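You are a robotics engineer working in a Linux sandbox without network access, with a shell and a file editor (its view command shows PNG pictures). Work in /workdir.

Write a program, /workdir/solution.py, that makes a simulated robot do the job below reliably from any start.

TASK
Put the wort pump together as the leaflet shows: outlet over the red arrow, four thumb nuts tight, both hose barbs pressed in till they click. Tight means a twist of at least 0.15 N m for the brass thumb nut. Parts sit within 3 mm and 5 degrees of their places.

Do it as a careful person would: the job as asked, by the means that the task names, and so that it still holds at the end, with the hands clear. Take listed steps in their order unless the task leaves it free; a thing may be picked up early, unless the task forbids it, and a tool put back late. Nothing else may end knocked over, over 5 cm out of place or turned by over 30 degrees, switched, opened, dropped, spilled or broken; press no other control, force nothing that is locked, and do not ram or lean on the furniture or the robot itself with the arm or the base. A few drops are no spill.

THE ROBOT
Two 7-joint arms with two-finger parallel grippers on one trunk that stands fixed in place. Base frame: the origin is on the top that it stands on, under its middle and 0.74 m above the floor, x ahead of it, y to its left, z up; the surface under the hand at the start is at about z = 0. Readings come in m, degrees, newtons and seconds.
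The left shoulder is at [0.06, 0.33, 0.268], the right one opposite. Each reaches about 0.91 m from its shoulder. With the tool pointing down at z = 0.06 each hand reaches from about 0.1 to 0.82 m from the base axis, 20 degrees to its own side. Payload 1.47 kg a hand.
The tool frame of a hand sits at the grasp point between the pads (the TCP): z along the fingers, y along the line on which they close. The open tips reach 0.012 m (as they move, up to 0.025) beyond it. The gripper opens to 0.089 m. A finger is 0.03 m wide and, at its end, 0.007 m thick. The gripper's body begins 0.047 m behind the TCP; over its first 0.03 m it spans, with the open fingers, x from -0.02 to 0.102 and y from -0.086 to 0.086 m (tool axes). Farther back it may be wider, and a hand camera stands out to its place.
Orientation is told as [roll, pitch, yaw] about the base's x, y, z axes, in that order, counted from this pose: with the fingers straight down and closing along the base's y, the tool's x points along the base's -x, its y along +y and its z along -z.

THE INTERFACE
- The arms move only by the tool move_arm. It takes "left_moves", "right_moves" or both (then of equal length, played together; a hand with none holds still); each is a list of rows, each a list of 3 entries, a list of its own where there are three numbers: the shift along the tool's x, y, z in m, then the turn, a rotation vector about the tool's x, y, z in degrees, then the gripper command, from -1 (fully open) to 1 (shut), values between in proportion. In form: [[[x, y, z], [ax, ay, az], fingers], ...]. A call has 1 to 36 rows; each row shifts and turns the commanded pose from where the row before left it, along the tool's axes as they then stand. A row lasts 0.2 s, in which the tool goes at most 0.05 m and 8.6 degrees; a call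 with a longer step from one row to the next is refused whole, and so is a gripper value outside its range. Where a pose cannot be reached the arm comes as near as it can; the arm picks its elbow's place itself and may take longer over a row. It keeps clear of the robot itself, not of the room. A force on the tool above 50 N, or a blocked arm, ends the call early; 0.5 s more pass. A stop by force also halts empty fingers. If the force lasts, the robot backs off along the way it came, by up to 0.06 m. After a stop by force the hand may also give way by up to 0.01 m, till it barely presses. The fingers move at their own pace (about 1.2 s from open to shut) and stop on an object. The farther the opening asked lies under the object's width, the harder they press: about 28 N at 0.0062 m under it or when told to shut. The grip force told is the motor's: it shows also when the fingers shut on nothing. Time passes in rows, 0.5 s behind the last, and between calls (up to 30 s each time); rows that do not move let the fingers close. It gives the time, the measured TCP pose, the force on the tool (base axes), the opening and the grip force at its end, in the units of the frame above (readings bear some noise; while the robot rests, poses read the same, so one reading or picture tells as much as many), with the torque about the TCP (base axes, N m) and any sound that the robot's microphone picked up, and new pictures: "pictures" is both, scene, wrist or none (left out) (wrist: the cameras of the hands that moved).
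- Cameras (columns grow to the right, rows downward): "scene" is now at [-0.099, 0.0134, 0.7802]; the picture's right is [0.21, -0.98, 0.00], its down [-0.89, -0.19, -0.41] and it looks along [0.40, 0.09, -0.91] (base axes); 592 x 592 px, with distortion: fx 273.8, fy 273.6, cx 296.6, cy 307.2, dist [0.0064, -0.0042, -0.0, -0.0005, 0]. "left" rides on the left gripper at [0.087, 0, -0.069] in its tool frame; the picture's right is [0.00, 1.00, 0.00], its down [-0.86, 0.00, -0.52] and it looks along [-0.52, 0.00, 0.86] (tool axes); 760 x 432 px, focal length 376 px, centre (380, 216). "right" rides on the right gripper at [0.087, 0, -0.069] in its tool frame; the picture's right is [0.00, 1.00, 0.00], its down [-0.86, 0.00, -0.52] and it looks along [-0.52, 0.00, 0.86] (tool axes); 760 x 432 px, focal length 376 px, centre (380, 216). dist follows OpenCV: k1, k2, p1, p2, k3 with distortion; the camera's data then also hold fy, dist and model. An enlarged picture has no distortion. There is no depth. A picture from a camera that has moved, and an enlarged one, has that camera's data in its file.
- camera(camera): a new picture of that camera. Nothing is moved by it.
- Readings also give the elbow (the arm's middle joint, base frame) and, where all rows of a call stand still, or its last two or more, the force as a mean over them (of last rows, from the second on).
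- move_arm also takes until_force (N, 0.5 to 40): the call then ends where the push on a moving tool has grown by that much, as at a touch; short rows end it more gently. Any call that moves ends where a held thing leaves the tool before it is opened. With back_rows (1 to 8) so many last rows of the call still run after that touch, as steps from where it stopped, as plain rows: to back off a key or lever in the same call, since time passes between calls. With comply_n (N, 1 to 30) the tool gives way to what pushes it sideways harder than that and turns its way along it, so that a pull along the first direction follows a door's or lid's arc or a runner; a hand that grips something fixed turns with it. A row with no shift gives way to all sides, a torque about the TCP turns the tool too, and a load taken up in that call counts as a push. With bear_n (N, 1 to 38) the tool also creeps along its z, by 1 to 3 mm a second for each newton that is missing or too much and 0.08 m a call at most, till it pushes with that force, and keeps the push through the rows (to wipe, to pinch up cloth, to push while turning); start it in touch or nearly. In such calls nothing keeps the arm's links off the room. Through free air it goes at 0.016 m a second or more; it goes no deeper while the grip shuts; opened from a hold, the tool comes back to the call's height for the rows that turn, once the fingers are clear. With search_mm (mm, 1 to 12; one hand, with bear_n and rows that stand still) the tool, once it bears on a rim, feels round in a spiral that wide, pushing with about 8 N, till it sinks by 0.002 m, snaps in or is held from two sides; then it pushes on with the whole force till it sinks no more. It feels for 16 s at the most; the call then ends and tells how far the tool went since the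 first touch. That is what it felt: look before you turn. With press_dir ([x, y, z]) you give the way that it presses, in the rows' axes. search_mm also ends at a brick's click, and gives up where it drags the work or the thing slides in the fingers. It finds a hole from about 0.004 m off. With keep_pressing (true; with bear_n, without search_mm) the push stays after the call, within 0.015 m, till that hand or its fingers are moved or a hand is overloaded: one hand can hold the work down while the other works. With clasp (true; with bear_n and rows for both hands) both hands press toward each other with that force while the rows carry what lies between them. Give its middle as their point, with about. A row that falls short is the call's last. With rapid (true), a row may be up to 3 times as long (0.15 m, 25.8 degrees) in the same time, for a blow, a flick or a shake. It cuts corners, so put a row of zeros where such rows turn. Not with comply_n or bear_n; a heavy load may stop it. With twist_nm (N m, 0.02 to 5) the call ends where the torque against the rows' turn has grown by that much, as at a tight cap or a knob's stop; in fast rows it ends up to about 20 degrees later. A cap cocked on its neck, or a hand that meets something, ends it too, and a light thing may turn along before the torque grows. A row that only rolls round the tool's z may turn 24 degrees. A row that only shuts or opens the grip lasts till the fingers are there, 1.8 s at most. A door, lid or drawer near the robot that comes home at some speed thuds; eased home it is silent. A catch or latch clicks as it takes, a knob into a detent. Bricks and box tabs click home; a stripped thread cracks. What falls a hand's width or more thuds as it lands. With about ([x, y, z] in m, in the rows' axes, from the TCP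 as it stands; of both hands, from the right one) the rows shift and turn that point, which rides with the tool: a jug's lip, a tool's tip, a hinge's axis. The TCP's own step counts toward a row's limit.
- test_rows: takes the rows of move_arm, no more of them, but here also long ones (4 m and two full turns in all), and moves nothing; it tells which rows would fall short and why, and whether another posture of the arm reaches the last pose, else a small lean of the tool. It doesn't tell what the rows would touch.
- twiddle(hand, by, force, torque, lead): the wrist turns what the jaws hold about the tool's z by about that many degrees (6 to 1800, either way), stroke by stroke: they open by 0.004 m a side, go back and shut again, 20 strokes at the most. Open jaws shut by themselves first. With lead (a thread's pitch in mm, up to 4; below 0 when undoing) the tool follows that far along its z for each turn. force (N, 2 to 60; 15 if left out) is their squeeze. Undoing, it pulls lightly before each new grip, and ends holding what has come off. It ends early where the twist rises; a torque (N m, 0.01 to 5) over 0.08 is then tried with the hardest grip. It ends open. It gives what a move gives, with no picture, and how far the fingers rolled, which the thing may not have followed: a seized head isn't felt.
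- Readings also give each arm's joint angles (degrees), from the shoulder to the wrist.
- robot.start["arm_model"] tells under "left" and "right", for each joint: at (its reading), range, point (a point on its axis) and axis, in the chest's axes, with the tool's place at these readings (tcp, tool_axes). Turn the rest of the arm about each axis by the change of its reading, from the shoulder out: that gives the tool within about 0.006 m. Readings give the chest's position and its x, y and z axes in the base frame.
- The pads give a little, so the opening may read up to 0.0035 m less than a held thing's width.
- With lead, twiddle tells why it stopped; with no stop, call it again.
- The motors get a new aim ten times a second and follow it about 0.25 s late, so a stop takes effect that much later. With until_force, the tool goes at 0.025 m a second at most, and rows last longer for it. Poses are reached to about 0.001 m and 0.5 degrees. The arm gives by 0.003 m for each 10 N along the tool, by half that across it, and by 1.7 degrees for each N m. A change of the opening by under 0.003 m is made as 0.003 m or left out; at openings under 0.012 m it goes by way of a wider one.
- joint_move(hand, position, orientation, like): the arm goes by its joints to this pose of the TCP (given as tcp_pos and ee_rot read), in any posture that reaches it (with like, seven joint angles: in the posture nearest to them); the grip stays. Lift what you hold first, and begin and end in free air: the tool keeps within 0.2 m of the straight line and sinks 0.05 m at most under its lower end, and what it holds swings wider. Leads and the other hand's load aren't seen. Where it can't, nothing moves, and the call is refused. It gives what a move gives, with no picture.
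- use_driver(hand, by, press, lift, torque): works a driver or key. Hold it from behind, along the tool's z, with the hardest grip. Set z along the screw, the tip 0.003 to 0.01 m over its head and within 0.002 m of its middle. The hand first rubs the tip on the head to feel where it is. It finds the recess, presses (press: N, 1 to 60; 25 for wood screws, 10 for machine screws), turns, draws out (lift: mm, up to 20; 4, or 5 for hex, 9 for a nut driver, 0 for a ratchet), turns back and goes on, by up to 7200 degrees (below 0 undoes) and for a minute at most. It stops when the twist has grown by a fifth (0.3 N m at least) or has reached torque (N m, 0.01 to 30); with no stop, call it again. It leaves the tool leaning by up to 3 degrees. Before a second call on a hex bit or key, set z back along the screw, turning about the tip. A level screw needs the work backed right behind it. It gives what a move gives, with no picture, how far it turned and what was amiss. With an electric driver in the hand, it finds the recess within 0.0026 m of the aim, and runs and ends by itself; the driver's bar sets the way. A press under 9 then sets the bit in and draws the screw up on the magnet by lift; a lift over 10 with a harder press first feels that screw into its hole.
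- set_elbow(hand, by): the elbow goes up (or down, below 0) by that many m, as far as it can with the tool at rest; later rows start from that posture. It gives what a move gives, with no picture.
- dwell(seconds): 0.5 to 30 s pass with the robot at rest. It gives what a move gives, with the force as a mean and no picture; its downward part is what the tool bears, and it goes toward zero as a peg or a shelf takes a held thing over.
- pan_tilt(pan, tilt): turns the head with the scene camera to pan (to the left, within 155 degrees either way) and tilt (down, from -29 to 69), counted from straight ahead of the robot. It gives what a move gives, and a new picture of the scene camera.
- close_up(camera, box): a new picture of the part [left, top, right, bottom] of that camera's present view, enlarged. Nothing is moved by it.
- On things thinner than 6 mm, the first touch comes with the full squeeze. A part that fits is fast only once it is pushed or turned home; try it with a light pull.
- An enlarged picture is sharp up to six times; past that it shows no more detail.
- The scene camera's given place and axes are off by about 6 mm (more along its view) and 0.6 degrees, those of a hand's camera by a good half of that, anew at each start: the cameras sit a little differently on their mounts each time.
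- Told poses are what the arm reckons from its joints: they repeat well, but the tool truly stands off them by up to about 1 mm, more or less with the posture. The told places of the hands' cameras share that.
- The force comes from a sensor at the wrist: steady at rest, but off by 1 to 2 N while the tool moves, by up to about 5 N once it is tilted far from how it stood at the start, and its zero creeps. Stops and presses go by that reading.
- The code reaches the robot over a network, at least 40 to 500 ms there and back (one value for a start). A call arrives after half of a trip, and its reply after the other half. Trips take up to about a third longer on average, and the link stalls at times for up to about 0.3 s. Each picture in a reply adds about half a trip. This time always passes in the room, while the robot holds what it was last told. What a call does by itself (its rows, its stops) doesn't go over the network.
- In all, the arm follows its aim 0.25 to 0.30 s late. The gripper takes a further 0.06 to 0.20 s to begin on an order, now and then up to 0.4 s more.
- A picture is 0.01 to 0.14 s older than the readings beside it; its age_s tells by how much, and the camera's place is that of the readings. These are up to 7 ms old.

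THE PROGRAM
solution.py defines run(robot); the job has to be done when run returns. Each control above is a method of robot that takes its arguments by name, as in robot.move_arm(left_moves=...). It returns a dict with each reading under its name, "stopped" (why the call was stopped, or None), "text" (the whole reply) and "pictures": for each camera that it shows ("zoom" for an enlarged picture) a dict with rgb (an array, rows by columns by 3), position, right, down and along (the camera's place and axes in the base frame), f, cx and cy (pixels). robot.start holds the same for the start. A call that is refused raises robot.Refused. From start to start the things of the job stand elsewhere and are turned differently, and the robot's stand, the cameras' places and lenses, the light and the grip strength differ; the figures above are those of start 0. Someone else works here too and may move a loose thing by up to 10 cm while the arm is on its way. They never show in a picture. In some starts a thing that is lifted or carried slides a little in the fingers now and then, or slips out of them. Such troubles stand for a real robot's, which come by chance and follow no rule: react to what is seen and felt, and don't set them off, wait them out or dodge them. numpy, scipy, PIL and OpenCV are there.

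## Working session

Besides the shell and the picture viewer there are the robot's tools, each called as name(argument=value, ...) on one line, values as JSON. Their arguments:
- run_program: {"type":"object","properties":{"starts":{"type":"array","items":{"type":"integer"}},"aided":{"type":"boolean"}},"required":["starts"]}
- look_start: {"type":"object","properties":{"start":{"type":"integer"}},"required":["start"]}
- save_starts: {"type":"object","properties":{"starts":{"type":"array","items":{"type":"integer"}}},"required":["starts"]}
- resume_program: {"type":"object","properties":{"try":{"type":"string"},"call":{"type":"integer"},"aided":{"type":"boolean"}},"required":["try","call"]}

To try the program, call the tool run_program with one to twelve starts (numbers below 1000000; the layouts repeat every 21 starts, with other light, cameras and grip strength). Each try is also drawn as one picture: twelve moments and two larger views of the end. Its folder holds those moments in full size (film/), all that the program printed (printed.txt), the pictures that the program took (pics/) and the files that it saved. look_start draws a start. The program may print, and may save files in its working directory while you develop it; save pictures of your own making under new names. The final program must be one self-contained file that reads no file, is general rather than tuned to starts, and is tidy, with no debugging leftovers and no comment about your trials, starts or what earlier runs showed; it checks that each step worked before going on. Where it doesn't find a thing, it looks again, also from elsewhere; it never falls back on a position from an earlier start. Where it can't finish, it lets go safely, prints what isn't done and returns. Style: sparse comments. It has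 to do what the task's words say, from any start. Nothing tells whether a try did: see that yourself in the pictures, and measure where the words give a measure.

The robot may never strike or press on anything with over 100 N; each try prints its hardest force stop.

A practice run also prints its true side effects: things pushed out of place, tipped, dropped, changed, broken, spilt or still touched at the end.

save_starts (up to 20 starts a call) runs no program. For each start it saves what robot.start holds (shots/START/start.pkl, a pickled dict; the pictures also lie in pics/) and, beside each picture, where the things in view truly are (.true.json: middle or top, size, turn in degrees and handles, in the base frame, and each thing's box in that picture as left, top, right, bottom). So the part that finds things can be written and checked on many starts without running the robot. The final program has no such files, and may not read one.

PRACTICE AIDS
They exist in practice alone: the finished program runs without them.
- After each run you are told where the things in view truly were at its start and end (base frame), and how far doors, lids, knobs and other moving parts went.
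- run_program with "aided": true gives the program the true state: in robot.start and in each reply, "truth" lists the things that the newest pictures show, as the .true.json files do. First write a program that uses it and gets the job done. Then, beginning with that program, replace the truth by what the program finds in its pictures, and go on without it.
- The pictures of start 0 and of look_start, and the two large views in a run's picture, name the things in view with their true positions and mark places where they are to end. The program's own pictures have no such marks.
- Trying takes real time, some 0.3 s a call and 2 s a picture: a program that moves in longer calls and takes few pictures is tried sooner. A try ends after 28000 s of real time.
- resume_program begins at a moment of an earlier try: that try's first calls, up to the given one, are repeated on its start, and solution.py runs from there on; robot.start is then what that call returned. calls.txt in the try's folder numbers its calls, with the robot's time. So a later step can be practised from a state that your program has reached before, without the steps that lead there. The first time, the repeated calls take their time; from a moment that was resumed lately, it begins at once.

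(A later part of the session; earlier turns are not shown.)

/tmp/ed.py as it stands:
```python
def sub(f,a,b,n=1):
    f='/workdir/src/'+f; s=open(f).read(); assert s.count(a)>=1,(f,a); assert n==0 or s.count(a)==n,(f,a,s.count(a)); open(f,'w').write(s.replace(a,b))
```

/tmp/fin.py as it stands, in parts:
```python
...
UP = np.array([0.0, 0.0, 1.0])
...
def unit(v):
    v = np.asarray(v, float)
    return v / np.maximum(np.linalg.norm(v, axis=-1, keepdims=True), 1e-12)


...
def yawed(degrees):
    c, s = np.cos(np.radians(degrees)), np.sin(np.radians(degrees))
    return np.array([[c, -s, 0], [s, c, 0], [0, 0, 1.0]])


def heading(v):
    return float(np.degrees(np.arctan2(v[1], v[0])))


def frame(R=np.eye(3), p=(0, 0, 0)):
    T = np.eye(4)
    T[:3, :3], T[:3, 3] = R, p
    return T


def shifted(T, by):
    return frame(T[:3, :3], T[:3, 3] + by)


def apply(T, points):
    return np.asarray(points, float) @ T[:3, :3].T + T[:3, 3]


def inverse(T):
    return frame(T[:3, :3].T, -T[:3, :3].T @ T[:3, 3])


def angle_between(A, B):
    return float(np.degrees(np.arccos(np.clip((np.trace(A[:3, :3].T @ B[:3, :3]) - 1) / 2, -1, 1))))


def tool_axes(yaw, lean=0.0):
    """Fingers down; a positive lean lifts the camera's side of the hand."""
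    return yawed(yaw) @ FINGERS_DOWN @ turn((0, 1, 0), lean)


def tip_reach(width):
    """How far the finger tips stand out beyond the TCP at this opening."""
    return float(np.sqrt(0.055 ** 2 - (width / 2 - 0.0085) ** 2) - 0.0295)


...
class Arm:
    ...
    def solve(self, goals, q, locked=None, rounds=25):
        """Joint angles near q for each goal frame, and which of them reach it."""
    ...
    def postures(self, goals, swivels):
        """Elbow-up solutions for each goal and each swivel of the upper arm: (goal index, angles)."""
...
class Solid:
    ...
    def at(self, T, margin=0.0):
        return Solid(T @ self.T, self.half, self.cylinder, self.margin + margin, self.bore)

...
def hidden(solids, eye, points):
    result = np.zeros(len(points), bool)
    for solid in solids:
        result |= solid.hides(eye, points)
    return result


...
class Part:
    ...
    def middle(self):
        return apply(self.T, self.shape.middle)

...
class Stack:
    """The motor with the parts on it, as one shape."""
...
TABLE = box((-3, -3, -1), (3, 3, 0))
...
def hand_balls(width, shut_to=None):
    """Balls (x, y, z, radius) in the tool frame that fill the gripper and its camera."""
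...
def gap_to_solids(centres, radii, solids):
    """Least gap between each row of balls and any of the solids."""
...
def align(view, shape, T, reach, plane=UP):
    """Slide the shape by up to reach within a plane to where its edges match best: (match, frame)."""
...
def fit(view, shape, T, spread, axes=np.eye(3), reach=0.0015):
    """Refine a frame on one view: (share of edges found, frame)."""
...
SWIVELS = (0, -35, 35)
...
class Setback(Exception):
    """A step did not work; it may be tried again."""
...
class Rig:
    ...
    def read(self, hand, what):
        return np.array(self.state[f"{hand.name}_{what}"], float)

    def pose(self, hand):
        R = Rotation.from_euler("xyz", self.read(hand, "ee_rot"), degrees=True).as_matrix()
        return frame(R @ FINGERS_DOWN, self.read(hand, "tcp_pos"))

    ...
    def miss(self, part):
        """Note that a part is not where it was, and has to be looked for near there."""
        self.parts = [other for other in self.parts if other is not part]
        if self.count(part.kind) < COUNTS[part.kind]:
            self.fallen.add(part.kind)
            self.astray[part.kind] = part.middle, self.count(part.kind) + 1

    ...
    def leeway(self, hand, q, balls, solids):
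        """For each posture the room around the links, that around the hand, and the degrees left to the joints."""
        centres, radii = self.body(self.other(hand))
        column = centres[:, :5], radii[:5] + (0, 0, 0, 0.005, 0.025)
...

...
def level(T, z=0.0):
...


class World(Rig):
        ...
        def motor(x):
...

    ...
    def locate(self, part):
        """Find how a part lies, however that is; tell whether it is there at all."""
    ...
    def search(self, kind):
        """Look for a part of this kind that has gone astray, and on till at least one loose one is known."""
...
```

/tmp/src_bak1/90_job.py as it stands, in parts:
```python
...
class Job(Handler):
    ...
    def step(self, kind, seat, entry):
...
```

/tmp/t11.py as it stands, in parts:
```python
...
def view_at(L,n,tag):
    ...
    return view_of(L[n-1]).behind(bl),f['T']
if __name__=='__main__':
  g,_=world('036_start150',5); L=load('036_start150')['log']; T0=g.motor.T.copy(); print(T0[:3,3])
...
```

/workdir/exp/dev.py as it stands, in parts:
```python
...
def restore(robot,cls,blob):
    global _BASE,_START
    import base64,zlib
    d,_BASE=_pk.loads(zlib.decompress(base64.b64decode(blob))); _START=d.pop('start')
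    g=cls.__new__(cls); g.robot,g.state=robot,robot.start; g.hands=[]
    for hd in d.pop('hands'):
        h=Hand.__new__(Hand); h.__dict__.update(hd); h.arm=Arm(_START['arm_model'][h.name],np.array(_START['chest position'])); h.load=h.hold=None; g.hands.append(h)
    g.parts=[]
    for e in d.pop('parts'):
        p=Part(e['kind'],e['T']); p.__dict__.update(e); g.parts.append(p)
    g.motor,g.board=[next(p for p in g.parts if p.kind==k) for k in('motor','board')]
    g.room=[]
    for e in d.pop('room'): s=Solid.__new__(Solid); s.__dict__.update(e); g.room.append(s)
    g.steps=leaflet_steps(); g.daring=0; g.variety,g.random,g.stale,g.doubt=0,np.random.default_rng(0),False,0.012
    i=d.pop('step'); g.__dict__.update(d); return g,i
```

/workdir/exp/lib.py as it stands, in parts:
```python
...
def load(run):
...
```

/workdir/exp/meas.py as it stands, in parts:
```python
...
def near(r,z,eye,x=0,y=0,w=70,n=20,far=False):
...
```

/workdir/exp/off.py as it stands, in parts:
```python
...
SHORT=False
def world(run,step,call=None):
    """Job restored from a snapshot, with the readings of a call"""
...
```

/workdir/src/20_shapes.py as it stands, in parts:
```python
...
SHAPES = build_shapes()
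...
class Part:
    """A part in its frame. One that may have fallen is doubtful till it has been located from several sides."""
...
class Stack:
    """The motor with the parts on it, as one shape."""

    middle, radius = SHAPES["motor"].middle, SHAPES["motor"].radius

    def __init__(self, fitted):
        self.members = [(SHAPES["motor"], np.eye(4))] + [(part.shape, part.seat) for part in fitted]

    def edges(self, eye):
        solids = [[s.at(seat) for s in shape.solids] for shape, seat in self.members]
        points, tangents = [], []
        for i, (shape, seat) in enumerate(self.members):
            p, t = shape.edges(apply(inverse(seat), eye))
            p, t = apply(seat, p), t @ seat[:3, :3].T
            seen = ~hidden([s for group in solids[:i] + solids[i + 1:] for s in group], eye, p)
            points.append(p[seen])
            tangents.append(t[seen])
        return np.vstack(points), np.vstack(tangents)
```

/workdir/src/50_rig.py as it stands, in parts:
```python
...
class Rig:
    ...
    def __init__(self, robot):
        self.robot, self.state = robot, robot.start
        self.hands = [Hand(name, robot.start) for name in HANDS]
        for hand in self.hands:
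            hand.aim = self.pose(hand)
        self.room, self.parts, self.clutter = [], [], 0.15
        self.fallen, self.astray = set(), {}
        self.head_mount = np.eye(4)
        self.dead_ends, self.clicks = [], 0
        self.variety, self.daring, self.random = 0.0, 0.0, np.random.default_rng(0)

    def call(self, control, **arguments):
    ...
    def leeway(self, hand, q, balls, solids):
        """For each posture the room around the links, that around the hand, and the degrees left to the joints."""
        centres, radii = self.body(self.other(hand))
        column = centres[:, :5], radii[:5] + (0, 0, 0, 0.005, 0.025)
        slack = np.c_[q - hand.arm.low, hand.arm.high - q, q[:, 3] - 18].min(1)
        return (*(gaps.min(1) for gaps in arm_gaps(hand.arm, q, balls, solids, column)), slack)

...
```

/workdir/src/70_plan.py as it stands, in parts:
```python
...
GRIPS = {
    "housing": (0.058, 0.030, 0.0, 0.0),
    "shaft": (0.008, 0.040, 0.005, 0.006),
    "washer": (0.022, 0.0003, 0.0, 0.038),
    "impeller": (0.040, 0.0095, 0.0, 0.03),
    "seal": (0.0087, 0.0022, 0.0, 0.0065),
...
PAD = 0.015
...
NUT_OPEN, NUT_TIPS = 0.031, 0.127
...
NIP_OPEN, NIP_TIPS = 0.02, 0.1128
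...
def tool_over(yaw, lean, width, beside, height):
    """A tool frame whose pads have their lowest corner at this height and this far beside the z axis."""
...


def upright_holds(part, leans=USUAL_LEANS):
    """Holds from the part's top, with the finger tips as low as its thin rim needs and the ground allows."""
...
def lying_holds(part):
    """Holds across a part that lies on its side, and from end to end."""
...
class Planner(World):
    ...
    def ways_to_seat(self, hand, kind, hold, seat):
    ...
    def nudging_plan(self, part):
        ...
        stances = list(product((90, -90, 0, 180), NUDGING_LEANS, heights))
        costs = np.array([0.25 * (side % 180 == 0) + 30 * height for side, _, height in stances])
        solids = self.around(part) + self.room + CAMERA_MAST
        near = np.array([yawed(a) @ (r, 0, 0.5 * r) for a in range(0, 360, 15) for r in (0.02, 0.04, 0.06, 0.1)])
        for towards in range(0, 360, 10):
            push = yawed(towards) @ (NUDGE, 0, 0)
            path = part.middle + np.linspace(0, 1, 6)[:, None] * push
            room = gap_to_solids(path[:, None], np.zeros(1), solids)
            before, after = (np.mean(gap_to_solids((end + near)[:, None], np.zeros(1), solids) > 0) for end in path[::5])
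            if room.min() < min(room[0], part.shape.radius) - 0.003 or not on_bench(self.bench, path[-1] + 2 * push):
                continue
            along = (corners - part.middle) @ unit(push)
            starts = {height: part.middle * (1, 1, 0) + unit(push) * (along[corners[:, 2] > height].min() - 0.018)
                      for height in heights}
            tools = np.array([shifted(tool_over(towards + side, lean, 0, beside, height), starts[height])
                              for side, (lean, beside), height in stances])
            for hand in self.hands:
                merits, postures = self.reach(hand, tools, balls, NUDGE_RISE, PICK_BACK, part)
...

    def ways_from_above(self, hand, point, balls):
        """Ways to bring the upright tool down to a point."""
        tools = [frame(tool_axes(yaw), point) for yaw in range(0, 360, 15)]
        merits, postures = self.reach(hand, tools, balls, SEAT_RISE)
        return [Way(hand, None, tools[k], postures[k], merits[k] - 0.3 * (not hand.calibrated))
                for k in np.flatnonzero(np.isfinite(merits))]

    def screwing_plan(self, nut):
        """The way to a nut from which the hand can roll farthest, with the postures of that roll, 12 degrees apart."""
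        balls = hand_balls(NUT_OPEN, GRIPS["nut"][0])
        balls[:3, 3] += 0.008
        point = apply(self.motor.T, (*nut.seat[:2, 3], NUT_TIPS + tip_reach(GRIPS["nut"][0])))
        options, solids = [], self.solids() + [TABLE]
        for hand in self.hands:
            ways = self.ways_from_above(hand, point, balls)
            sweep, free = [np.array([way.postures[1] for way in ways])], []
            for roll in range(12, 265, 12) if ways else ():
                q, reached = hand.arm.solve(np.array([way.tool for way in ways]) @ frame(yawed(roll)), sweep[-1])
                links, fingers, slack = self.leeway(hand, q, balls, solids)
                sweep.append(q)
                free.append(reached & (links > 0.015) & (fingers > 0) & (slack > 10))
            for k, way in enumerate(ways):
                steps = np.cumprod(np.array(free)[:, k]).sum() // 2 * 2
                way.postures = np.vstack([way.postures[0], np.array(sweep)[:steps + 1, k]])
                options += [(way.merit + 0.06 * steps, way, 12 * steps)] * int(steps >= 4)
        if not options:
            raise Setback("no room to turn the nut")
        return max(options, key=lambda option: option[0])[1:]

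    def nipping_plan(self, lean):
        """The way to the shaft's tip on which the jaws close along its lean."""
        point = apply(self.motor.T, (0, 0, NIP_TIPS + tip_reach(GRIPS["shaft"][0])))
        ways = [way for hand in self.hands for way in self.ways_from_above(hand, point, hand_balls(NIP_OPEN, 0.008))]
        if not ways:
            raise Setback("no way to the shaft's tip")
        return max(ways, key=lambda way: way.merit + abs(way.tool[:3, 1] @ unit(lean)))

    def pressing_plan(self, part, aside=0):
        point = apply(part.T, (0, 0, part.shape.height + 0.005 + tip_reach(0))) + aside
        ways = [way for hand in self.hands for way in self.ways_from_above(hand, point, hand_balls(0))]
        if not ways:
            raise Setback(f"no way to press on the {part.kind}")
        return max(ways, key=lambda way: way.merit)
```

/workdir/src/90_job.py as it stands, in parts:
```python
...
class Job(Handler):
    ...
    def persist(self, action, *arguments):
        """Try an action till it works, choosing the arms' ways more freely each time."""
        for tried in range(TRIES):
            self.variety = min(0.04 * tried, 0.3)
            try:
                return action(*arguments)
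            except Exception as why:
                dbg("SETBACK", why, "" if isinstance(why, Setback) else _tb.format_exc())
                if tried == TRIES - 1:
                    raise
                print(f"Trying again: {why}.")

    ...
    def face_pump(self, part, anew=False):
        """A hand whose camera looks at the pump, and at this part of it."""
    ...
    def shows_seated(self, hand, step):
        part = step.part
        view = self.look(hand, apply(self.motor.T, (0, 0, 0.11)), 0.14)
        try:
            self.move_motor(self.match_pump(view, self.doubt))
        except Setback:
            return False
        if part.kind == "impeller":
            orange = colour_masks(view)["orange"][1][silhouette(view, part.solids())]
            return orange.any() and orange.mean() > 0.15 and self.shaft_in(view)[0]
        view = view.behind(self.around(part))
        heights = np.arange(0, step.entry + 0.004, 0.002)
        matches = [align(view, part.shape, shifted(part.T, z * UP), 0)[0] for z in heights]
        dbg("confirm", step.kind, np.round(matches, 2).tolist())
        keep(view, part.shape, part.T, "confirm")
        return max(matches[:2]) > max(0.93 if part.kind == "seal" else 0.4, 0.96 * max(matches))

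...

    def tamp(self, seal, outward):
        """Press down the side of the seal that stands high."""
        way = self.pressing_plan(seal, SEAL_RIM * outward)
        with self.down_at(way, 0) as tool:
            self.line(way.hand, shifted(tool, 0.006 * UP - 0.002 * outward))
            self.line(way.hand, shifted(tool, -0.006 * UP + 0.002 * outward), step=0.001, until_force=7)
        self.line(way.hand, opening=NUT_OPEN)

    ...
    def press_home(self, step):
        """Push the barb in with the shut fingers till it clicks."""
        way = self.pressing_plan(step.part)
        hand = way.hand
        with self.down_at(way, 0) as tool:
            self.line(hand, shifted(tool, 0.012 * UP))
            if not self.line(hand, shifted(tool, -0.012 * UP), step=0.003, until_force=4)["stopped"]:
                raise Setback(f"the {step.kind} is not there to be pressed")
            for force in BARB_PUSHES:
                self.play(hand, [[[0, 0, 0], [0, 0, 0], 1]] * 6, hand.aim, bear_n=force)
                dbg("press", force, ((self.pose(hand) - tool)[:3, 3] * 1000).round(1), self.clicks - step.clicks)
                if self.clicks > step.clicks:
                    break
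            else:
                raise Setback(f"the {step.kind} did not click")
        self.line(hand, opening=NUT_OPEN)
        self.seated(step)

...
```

```bash
cd /workdir && cat > /tmp/t12.py <<'EOF'
exec(open('/tmp/t11.py').read().split("if __name__")[0])
class Firm(Stack):
    def __init__(s,fitted): super().__init__(fitted); s.firm=[True]+[p.kind not in('shaft','washer','impeller') for p in fitted]
    def edges(self, eye):
        solids = [[s.at(seat) for s in shape.solids] for shape, seat in self.members]
        points, tangents = [], []
        for i, (shape, seat) in enumerate(self.members):
            if not self.firm[i]: continue
            p, t = shape.edges(apply(inverse(seat), eye))
            p, t = apply(seat, p), t @ seat[:3, :3].T
            seen = ~hidden([s for group in solids[:i] + solids[i + 1:] for s in group], eye, p)
            points.append(p[seen]); tangents.append(t[seen])
        return np.vstack(points), np.vstack(tangents)
SP=(0.003,0.003,0.002,0.25,0.25,1.5)
for run in sys.argv[1:]:
    L=load(run)['log']; res={k:[] for k in 'abc'}
    calls=[int(glob.glob(f'/workdir/runs/{run}/state_{s:02d}_*')[0].split('call')[1][:-4]) if glob.glob(f'/workdir/runs/{run}/state_{s:02d}_*') else 10**6 for s in range(18)]
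    for s in range(2,12):
        if calls[s]>10**5: break
        g,_=world(run,s); T0=g.motor.T
        for n in range(calls[s],min(calls[s+1],len(L))):
            if len([x for x in L[n-1].get('fits',[]) if x['tag']=='pump'])!=1 or not L[n-1].get('pics'): continue
            v,T=view_at(L,n,'pump')
            for k,stack in (('a',Stack(g.fitted)),('b',Firm(g.fitted)),('c',Firm(g.fitted))):
                m,A=align(v,stack,level(T0,0),0.012)
                starts=[A]+[shifted(A,d) for d in 0.0015*np.array([(1,0,0),(-1,0,0),(0,1,0),(0,-1,0)]) if k=='c']
                sh,F=max((fit(v,stack,S,SP,reach=0.002) for S in starts),key=lambda t:t[0])
                res[k].append([sh,m,*(apply(F,(0,0,0.11))*1000),L[n-1]['kw']['camera']=='left'])
    for k,r in res.items():
        r=np.array(r); d=np.vstack([r[r[:,5]==h,2:5]-np.median(r[r[:,5]==h,2:5],0) for h in (0,1) if (r[:,5]==h).any()])
        print(run[-3:],k,len(r),'share',r[:,0].mean().round(2),r[:,0].min().round(2),'match',r[:,1].min().round(2),'sd',d.std(0).round(2),'max',np.abs(d).max(0).round(1),flush=True)
EOF
(python /tmp/t12.py 036_start150 036_start152 036_start147 > /tmp/a.txt &) ; python /tmp/t12.py 036_start158 036_start153 033_start114; sleep 5; cat /tmp/a.txt
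```

```text
158 a 23 share 0.69 0.6 match 0.45 sd [0.19 0.37 0.27] max [0.4 1.  0.5]
158 b 23 share 0.69 0.59 match 0.47 sd [0.24 0.39 0.38] max [0.5 1.  1.3]
158 c 23 share 0.7 0.61 match 0.47 sd [0.26 0.39 0.39] max [0.6 0.9 0.8]
153 a 23 share 0.67 0.57 match 0.44 sd [0.19 0.34 0.48] max [0.4 0.7 1.1]
153 b 23 share 0.69 0.57 match 0.48 sd [0.21 0.37 0.56] max [0.5 0.9 1.3]
153 c 23 share 0.7 0.57 match 0.48 sd [0.24 0.41 0.58] max [0.4 0.9 1.4]
114 a 6 share 0.72 0.65 match 0.43 sd [0.45 0.17 0.39] max [0.9 0.3 0.6]
114 b 6 share 0.74 0.71 match 0.51 sd [0.3  0.1  0.25] max [0.7 0.2 0.5]
114 c 6 share 0.77 0.74 match 0.51 sd [0.38 0.18 0.2 ] max [0.9 0.3 0.5]
150 a 13 share 0.59 0.41 match 0.47 sd [0.55 0.78 1.06] max [1.5 1.9 3.6]
150 b 13 share 0.72 0.67 match 0.49 sd [0.17 0.17 0.29] max [0.3 0.4 0.5]
150 c 13 share 0.72 0.68 match 0.49 sd [0.18 0.17 0.3 ] max [0.3 0.4 0.5]
152 a 23 share 0.73 0.58 match 0.46 sd [0.26 0.36 0.37] max [0.6 1.1 0.8]
152 b 23 share 0.74 0.6 match 0.51 sd [0.26 0.36 0.41] max [0.7 1.1 0.9]
152 c 23 share 0.75 0.6 match 0.51 sd [0.3  0.39 0.47] max [0.7 1.4 1.1]
147 a 23 share 0.66 0.54 match 0.4 sd [0.17 0.32 0.59] max [0.4 0.7 1.2]
147 b 23 share 0.66 0.5 match 0.44 sd [0.18 0.33 0.51] max [0.4 0.7 1.1]
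147 c 23 share 0.67 0.52 match 0.44 sd [0.23 0.33 0.53] max [0.7 0.7 1. ]
```

```bash
cd /workdir && python - <<'EOF'
exec(open('/tmp/ed.py').read())
sub('20_shapes.py','''    """The motor with the parts on it, as one shape."""
''','''    """The motor with the parts on it, as one shape. What leans with the shaft only hides edges."""
''')
sub('20_shapes.py','''        for i, (shape, seat) in enumerate(self.members):
            p, t''','''        for i, (shape, seat) in enumerate(self.members):
            if any(shape is SHAPES[kind] for kind in ("shaft", "washer", "impeller")):
                continue
            p, t''')
s=open('/workdir/src/90_job.py').read()
a=s.index('        return max(matches[:2]) > max(0.93'); b=s.index('    def tamp(')
s=s[:a]+'''        seated = max(matches[:2])
        if part.kind == "seal":
            return seated > max(0.85, matches[3] / 0.84)
        return seated > max(0.4, 0.96 * max(matches))

    def confirm(self, step):
        """Make sure by pictures that the part is on its seat. If it is not, it counts as loose again."""
        part = step.part
        for _ in range(3):
            if any(self.shows_seated(self.face_pump(part, anew), step) for anew in (False, True)):
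                break
            found, seat = self.locate(part), self.motor.T @ step.rest
            off = apply(inverse(seat), part.middle) - part.shape.middle
            askew = angle_between(part.T, seat) if part.shape.symmetry == 360 else part.tilt
            if part.kind in ("impeller", "seal"):
                down = abs(off[2]) < 0.006
            else:
                down = -0.002 - step.proud < off[2] < 0.0025 and askew < 5
            if not (found and down and np.hypot(*off[:2]) < 0.0032):
                step.part = part.seat = None
                if not found:
                    self.miss(part)
                raise Setback(f"the {step.kind} is not on its seat")
            normal, part.T = part.T[:3, 2], seat
            if part.kind != "seal" or askew < 2.5:
                break
            self.tamp(part, -unit(normal * (1, 1, 0)))
        self.stale = False

'''+s[b:]
open('/workdir/src/90_job.py','w').write(s)
sub('70_plan.py','''            before, after = (np.mean(gap_to_solids((end + near)[:, None], np.zeros(1), solids) > 0) for end in path[::5])
''','''            before, after = (np.mean(gap_to_solids(at + near[:, None], np.zeros(1), solids) > 0) for at in path[::5])
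''')
EOF
a=$(grep -n "=== step 11" runs/036_start151/out.txt | cut -d: -f1); /tmp/s.sh 036_start151 $((a+20)) $((a+36)) 150
cat > /tmp/t13.py <<'EOF'
exec(open('/workdir/exp/off.py').read())
g,L=world('036_start151',11,358); g.random=np.random.default_rng(0); g.variety=0
for h in g.hands: h.aim=g.pose(h)
for i in range(11,15):
    nut=Part('nut',g.motor.T@g.steps[i].rest); nut.seat=g.steps[i].rest; g.parts.append(nut)
    balls = hand_balls(NUT_OPEN, GRIPS["nut"][0]); balls[:3, 3] += 0.008
    point = apply(g.motor.T, (*nut.seat[:2, 3], NUT_TIPS + tip_reach(GRIPS["nut"][0])))
    print(point.round(3),[np.linalg.norm((point-h.arm.base)[:2]).round(3) for h in g.hands]); solids=g.solids()+[TABLE]
    for hand in g.hands:
        ways=g.ways_from_above(hand,point,balls); print(hand.name,len(ways),[round(heading(w.tool[:3,0])) for w in ways])
        if ways and i==11:
            sweep=np.array([w.postures[1] for w in ways])
            for roll in (0,12,24,36,48):
                sweep,reached=hand.arm.solve(np.array([w.tool for w in ways])@frame(yawed(roll)),sweep)
                l,f,s=g.leeway(hand,sweep,balls,solids); print(roll,reached.all(),l.round(3),f.round(3),s.round())
    try: w,span=g.screwing_plan(nut); print(w.hand.name,span)
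    except Setback as e: print(e)
EOF
python /tmp/t13.py
```

```text
   348 move_ l [0.1575, 0.2082, 0.1567] [-0.4, 0.3, -103.5] F [-1.8, -1.2, 1.6] w 0.0224 27.8 {uf6} 
lowered nut [-0.2 -1.1 -0.3] drop 0.0
   349 move_ l [0.1576, 0.2084, 0.1554] [-0.4, 0.3, -103.5] F [-0.8, 0.2, -0.7] w 0.0276 0.0  
   350 move_ l [0.1575, 0.2086, 0.1953] [-0.4, 0.2, -103.5] F [-0.6, 0.0, -0.5] w 0.0276 0.1  
   351 move_ l [0.1584, 0.2085, 0.2254] [-0.4, 0.2, -103.5] F [-0.3, 0.0, -0.7] w 0.0276 0.1  
pump 0.75 0.7 [-0.2  0.   0.2] 0.14
confirm nut [0.85, 0.82, 0.66, 0.32, 0.25, 0.3, 0.3, 0.29]
SETBACK no room to turn the nut 
pump 0.74 0.69 [ 0.1 -0.   0.1] 0.03
confirm nut [0.85, 0.82, 0.62, 0.32, 0.26, 0.3, 0.29, 0.28]
SETBACK no room to turn the nut 
pump 0.74 0.7 [ 0. -0. -0.] 0.0
confirm nut [0.85, 0.83, 0.63, 0.33, 0.26, 0.3, 0.29, 0.28]
SETBACK no room to turn the nut 
[0.157 0.209 0.153] [np.float64(0.155), np.float64(0.548)]
left 0 []
right 0 []
no room to turn the nut
[0.254 0.211 0.152] [np.float64(0.227), np.float64(0.575)]
left 23 [180, -165, -150, -135, -120, -105, -90, -75, -60, -45, -30, -15, 0, 15, 30, 45, 60, 75, 90, 105, 120, 135, 165]
right 21 [180, -165, -150, -135, -120, -105, -90, -75, -60, -45, -30, -15, 0, 15, 30, 45, 60, 75, 90, 105, 120]
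left 264
[0.204 0.258 0.152] [np.float64(0.161), np.float64(0.606)]
left 17 [-135, -120, -105, -90, -75, -60, -45, -30, -15, 0, 15, 30, 45, 60, 75, 90, 105]
right 0 []
no room to turn the nut
[0.207 0.162 0.152] [np.float64(0.223), np.float64(0.514)]
left 24 [180, -165, -150, -135, -120, -105, -90, -75, -60, -45, -30, -15, 0, 15, 30, 45, 60, 75, 90, 105, 120, 135, 150, 165]
right 20 [180, -165, -150, -135, -120, -90, -75, -60, -45, -30, -15, 0, 15, 30, 45, 60, 75, 90, 105, 165]
left 264
```

```bash
cd /workdir && sed -n 74,98p src/30_space.py; cat > /tmp/t14.py <<'EOF'
exec(open('/tmp/t13.py').read().split('for i in range')[0])
np.set_printoptions(linewidth=200,suppress=True)
print(g.hands[0].arm.low,g.hands[0].arm.high)
for i in (11,13):
    nut=Part('nut',g.motor.T@g.steps[i].rest); nut.seat=g.steps[i].rest; g.parts.append(nut)
    balls = hand_balls(NUT_OPEN, GRIPS["nut"][0]); solids=g.solids()+[TABLE]
    point = apply(g.motor.T, (*nut.seat[:2, 3], NUT_TIPS + tip_reach(GRIPS["nut"][0])))
    for hand in g.hands:
      for up in (0,0.075):
        tools=np.array([frame(tool_axes(yaw),point+up*UP) for yaw in range(0,360,30)])
        idx,q=hand.arm.postures(tools,SWIVELS)
        if not len(idx): print('none'); continue
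        l,f,s=g.leeway(hand,q,balls,solids)
        best=[max(np.flatnonzero(idx==k),key=lambda j:min(l[j]-0.006,f[j],(s[j]-4)/1000),default=None) for k in range(12)]
        print(i,hand.name,up,' '.join('-' if j is None else f'{l[j]*1000:.0f}/{f[j]*1000:.0f}/{s[j]:.0f}' for j in best))
EOF
python /tmp/t14.py
```

```text
def gap_between(centres, radii, others, other_radii):
    square = ((centres ** 2).sum(-1)[:, :, None] + (others ** 2).sum(-1)[:, None, :]
              - 2 * centres @ others.transpose(0, 2, 1))
    return (np.sqrt(np.maximum(square, 0)) - radii[:, None] - other_radii).min((1, 2))


def arm_balls(arm, q, balls):
    links, radii, tools = link_balls(arm, q)
    return np.hstack([links, placed_balls(tools, balls)]), np.r_[radii, balls[:, 3]]


def arm_gaps(arm, q, balls, solids, other):
    """For each posture the gaps of the links and those of the hand: to the solids, the other arm and its own arm."""
    links, radii, tools = link_balls(arm, q)
    hand = placed_balls(tools, balls)
    link_gaps = [gap_to_solids(links[:, 4:], radii[4:], solids),
                 gap_between(links[:, 4:], radii[4:], *other) - SELF_BERTH / 2,
                 gap_between(links[:, -4:], radii[-4:], links[:, :7], radii[:7]) + 0.012]
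    hand_gaps = [gap_to_solids(hand[:, some], balls[some, 3], solids) for some in (slice(-1), slice(-1, None))]
    for centres, sizes in (other, (links[:, :9], radii[:9])):
        berths = np.tile(SELF_BERTH * (np.arange(len(sizes)) > 0), (len(balls), 1))
        berths[balls[:, 0] > 0.05, 1:4] = CAMERA_BERTH
        hand_gaps.append(gap_between(hand, balls[:, 3], centres, sizes + berths))
    return np.transpose(link_gaps), np.transpose(hand_gaps)

[-175. -116. -175.   -3. -175.  -95. -175.] [175. 118. 175. 181. 175. 178. 175.]
11 left 0 61/4/6 61/3/6 61/4/6 61/4/6 61/4/6 61/4/6 61/4/6 61/3/6 61/4/6 61/-7/4 61/-42/4 61/-31/6
11 left 0.075 128/-10/17 128/-0/17 128/4/17 128/18/17 128/16/17 128/17/17 128/16/17 128/-0/17 128/4/17 128/-2/17 128/-34/4 128/-27/16
11 right 0 38/-13/76 38/-13/55 38/-12/25 38/-9/16 38/-21/25 38/-18/55 38/-9/76 38/-13/76 38/-12/76 38/-32/76 38/-67/76 38/-56/76
11 right 0.075 83/-9/80 83/-25/52 83/-21/22 75/-1/5 83/-9/28 83/-8/58 83/-9/80 83/-25/80 83/-21/80 83/-27/80 83/-59/80 83/-49/80
13 left 0 64/-20/7 64/4/7 64/4/7 64/4/7 63/4/7 63/4/7 63/4/7 63/4/7 63/4/7 63/4/7 64/-10/4 43/-45/7
13 left 0.075 129/-23/17 129/2/17 129/4/17 129/13/17 129/27/17 129/21/17 129/24/17 129/17/17 129/4/17 129/13/17 129/-5/17 -
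13 right 0 43/-45/70 43/-4/54 43/-8/24 43/-6/22 43/-6/39 43/-16/56 43/-10/70 43/-4/70 43/-8/70 43/-6/70 43/-35/70 43/-63/70
13 right 0.075 79/-39/63 87/-8/52 79/-21/11 79/-12/9 87/2/28 79/-4/63 79/-1/63 87/-8/62 79/-21/63 79/-12/63 87/-30/62 87/-56/62
```

```bash
cd /workdir && python - <<'EOF'
import glob,pickle,re,numpy as np,json
rows={}
for f in glob.glob('runs/*/log.pkl'):
    n=int(re.search(r'start(\d+)',f).group(1))
    if n in rows: continue
    try:
        st=pickle.load(open(f,'rb'))['start']; t=[x for x in st['truth'] if x['name']=='pump motor'][0]; rows[n]=(t['centre'][:2],t['yaw'],st['arm_model']['left'])
    except Exception as e: pass
for f in glob.glob('shots/*/start.pkl'):
    n=int(f.split('/')[1])
    for j in glob.glob(f'shots/{n}/pics/*scene*.true.json'):
        d=json.load(open(j)); d=d if isinstance(d,list) else d.get('things',d)
        for x in d:
            if isinstance(x,dict) and x.get('name')=='pump motor': rows.setdefault(n,(x['centre'][:2],x['yaw'],None))
for k in range(21):
    r=[(n,v) for n,v in sorted(rows.items()) if n%21==k]
    d=[min(np.linalg.norm(np.array(v[0])-(0.06,s*0.33)) for s in(1,-1)) for n,v in r]
    print(k,np.round(d,3), [(n,v[0],v[1]) for n,v in r] if d and min(d)<0.235 else '')
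EOF
```

```text
0 [0.261 0.261 0.261 0.261] 
1 [0.275 0.275 0.275 0.275 0.275] 
2 [0.292 0.292 0.292] 
3 [0.41 0.41 0.41 0.41 0.41] 
4 [0.189 0.189 0.189 0.189] [(4, [0.206, 0.21], 136.0), (109, [0.206, 0.21], 136.0), (130, [0.206, 0.21], 136.0), (151, [0.206, 0.21], 136.0)]
5 [0.274 0.274 0.274 0.274 0.274] 
6 [0.224 0.224 0.224 0.224] [(6, [0.21, 0.164], -132.0), (111, [0.21, 0.164], -132.0), (132, [0.21, 0.164], -132.0), (153, [0.21, 0.164], -132.0)]
7 [0.327 0.327 0.327 0.327] 
8 [0.384 0.384 0.384 0.384] 
9 [0.348 0.348 0.349 0.348] 
10 [0.315 0.315 0.315 0.315] 
11 [0.325 0.325 0.325 0.325 0.325] 
12 [0.296 0.296 0.296] 
13 [0.414 0.414 0.414] 
14 [0.36 0.36 0.36] 
15 [0.361 0.361 0.361] 
16 [0.343 0.343 0.343] 
17 [0.404 0.404 0.404] 
18 [0.251 0.251 0.251] 
19 [0.264 0.264 0.264] 
20 [] 
```

```bash
cd /workdir && python - <<'EOF'
exec(open('/tmp/ed.py').read())
sub('70_plan.py','''    def screwing_plan(self, nut):
        """The way to a nut from which the hand can roll farthest, with the postures of that roll, 12 degrees apart."""
        balls = hand_balls(NUT_OPEN, GRIPS["nut"][0])
        balls[:3, 3] += 0.008
''','''    def screwing_plan(self, nut, spare=1):
        """The way to a nut from which the hand can roll farthest, with the postures of that roll, 12 degrees apart."""
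        balls = hand_balls(NUT_OPEN, GRIPS["nut"][0])
        balls[:3, 3] += 0.008 * spare
''')
sub('70_plan.py','(links > 0.015) & (fingers > 0) & (slack > 10))','(links > 0.008 + 0.007 * spare) & (fingers > 0) & (slack > 4 + 6 * spare))')
sub('70_plan.py','''        if not options:
            raise Setback("no room to turn the nut")''','''        if not options and spare:
            return self.screwing_plan(nut, 0)
        if not options:
            raise Setback("no room to turn the nut")''')
EOF
cat > /tmp/t15.py <<'EOF'
exec(open('/tmp/t13.py').read().split('for i in range')[0])
np.set_printoptions(linewidth=200,suppress=True)
for i in range(11,15):
    nut=Part('nut',g.motor.T@g.steps[i].rest); nut.seat=g.steps[i].rest; g.parts.append(nut)
    try: w,span=g.screwing_plan(nut); print(w.hand.name,span,w.postures[[0,1,-1]].round())
    except Setback as e: print(e)
for i in (15,16):
    p=Part(g.steps[i].kind,g.motor.T@g.steps[i].rest); p.seat=g.steps[i].rest
    print(p.middle.round(3),[len(g.ways_to_seat(h,p.kind,hold,p.seat)) for h in g.hands for hold in list(upright_holds(p))[:1]]); g.parts.append(p)
    w=g.pressing_plan(p); print(w.hand.name,w.merit)
EOF
python /tmp/t15.py; ls runs/036_start151/state_1*
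```

```text
no room to turn the nut
left 264 [[  31.  -52.    0.  157.    0.   75.  121.]
 [  31.  -49.    0.  168.    0.   60.  121.]
 [  86.  -73.  -50.  164.  -47.   83. -100.]]
left 264 [[  26.  -71.    0.  164.    0.   87.  131.]
 [  26.  -74.    0.  177.    0.   77.  131.]
 [  88. -104.  -46.  171.  -48.  110.  -78.]]
left 264 [[  49.  -53.    0.  158.    0.   76.  109.]
 [  49.  -50.    0.  169.    0.   61.  109.]
 [ 104.  -74.  -50.  165.  -48.   85. -112.]]
[0.205 0.21  0.152] [21, 18]
right 0.7442663554552698
[0.16  0.253 0.128] [0, 0]
runs/036_start151/state_10_call307.pkl
runs/036_start151/state_11_call332.pklTraceback (most recent call last):
  File "/tmp/t15.py", line 10, in <module>
    w=g.pressing_plan(p); print(w.hand.name,w.merit)
  File "/workdir/src/70_plan.py", line 367, in pressing_plan
    raise Setback(f"no way to press on the {part.kind}")
Setback: no way to press on the red barb
```

```bash
cd /workdir && python - <<'EOF'
exec(open('/tmp/ed.py').read())
sub('70_plan.py','def screwing_plan(self, nut, spare=1):','def screwing_plan(self, nut):')
sub('70_plan.py','balls[:3, 3] += 0.008 * spare','balls[:3, 3] += 0.008 * self.spare')
sub('70_plan.py','(links > 0.008 + 0.007 * spare) & (fingers > 0) & (slack > 4 + 6 * spare))','(links > 0.008 + 0.007 * self.spare) & (fingers > 0) & (slack > 10))')
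sub('70_plan.py','''        if not options and spare:
            return self.screwing_plan(nut, 0)
''','')
sub('50_rig.py','radii[:5] + (0, 0, 0, 0.005, 0.025)','radii[:5] + self.spare * np.array([0, 0, 0, 0.005, 0.025])')
sub('50_rig.py','''        self.variety, self.daring, self.random = 0.0, 0.0, np.random.default_rng(0)
''','''        self.variety, self.daring, self.spare, self.random = 0.0, 0.0, 1.0, np.random.default_rng(0)
''')
sub('90_job.py','''            self.variety = min(0.04 * tried, 0.3)
''','''            self.variety, self.spare = min(0.04 * tried, 0.3), max(1 - tried / 3, 0.0)
''')
sub('70_plan.py','''    def ways_from_above(self, hand, point, balls):
        """Ways to bring the upright tool down to a point."""
        tools = [frame(tool_axes(yaw), point) for yaw in range(0, 360, 15)]
''','''    def ways_from_above(self, hand, point, balls, width, lean=0):
        """Ways to bring the finger tips straight down to a point."""
        tools = [shifted(tool_over(yaw, lean, width, 0 if lean else PAD, 0), point) for yaw in range(0, 360, 15)]
''')
sub('70_plan.py','''        point = apply(self.motor.T, (*nut.seat[:2, 3], NUT_TIPS + tip_reach(GRIPS["nut"][0])))
''','''        point = apply(self.motor.T, (*nut.seat[:2, 3], NUT_TIPS))
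''')
sub('70_plan.py','ways = self.ways_from_above(hand, point, balls)','ways = self.ways_from_above(hand, point, balls, GRIPS["nut"][0])')
sub('70_plan.py','''        point = apply(self.motor.T, (0, 0, NIP_TIPS + tip_reach(GRIPS["shaft"][0])))
        ways = [way for hand in self.hands for way in self.ways_from_above(hand, point, hand_balls(NIP_OPEN, 0.008))]
''','''        point, width = apply(self.motor.T, (0, 0, NIP_TIPS)), GRIPS["shaft"][0]
        ways = [way for hand in self.hands
                for way in self.ways_from_above(hand, point, hand_balls(NIP_OPEN, width), width)]
''')
sub('70_plan.py','''        point = apply(part.T, (0, 0, part.shape.height + 0.005 + tip_reach(0))) + aside
        ways = [way for hand in self.hands for way in self.ways_from_above(hand, point, hand_balls(0))]
        if not ways:
            raise Setback(f"no way to press on the {part.kind}")
        return max(ways, key=lambda way: way.merit)
''','''        point = apply(part.T, (0, 0, part.shape.height + 0.005)) + aside
        for leans in ((0,), (10, -10), (20, -20), (30, -30)):
            ways = [way for hand in self.hands for lean in leans
                    for way in self.ways_from_above(hand, point, hand_balls(0), 0, lean)]
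            if ways:
                return max(ways, key=lambda way: way.merit)
        raise Setback(f"no way to press on the {part.kind}")
''')
sub('90_job.py','''hand.aim, bear_n=force)''','''hand.aim, bear_n=force,
                          press_dir=(-tool[2, :3]).tolist())''')
EOF
sed -i 's/g.daring=0;/g.daring=0; g.spare=1;/' exp/off.py exp/dev.py
cat > /tmp/t15.py <<'EOF'
exec(open('/tmp/t13.py').read().split('for i in range')[0])
np.set_printoptions(linewidth=200,suppress=True)
for i in range(11,15):
    nut=Part('nut',g.motor.T@g.steps[i].rest); nut.seat=g.steps[i].rest; g.spare=1
    print('seat',[[len(g.ways_to_seat(h,'nut',hold,nut.seat)) for hold in list(upright_holds(nut))[:7]] for h in g.hands]); g.parts.append(nut)
    for g.spare in (1,.67,.33,0):
        try: w,span=g.screwing_plan(nut); print(g.spare,w.hand.name,span,w.postures[[1,-1]].round().tolist()); break
        except Setback as e: pass
g.spare=1
for i in (15,16):
    p=Part(g.steps[i].kind,g.motor.T@g.steps[i].rest); p.seat=g.steps[i].rest
    print(p.middle.round(3),[[len(g.ways_to_seat(h,p.kind,hold,p.seat)) for hold in list(lying_holds(p))[:21:3]] for h in g.hands]); g.parts.append(p)
    w=g.pressing_plan(p); print(w.hand.name,w.merit,w.tool[:3,2].round(2),w.postures.round())
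EOF
python /tmp/t15.py
```

```text
seat [[17, 8, 14, 10, 12, 12, 12], [0, 0, 7, 0, 7, 10, 10]]
0 right 144 [[80.0, 19.0, -0.0, 105.0, 0.0, 56.0, 20.0], [97.0, 20.0, -19.0, 105.0, 8.0, 56.0, 158.0]]
seat [[24, 23, 24, 16, 17, 15, 15], [23, 24, 21, 22, 18, 13, 12]]
1 left 264 [[32.0, -49.0, 0.0, 168.0, 0.0, 60.0, 122.0], [86.0, -73.0, -50.0, 164.0, -47.0, 83.0, -100.0]]
seat [[17, 10, 15, 13, 15, 13, 12], [0, 0, 8, 1, 8, 8, 8]]
0.33 right 192 [[76.0, 30.0, 0.0, 89.0, 0.0, 61.0, -29.0], [101.0, 34.0, -33.0, 88.0, 20.0, 64.0, 151.0]]
seat [[24, 24, 23, 16, 17, 14, 14], [21, 24, 19, 24, 19, 16, 15]]
1 left 264 [[49.0, -50.0, 0.0, 169.0, 0.0, 61.0, 109.0], [104.0, -74.0, -50.0, 165.0, -48.0, 85.0, -112.0]]
[0.205 0.21  0.152] [[16, 17, 16, 17, 15, 14, 0], [10, 10, 14, 9, 8, 7, 0]]
right 0.7443581211116123 [ 0.  0. -1.] [[75. 16.  0. 88.  0. 76. 75.]
 [75. 18.  0. 98.  0. 64. 75.]]
[0.16  0.253 0.128] [[0, 0, 0, 0, 0, 0, 0], [0, 0, 0, 0, 0, 0, 0]]
left 0.6987462511840911 [-0.09  0.33 -0.94] [[122. -82. -35. 149. -25. 124.  34.]
 [118. -89. -45. 161. -35. 120.  33.]]
```

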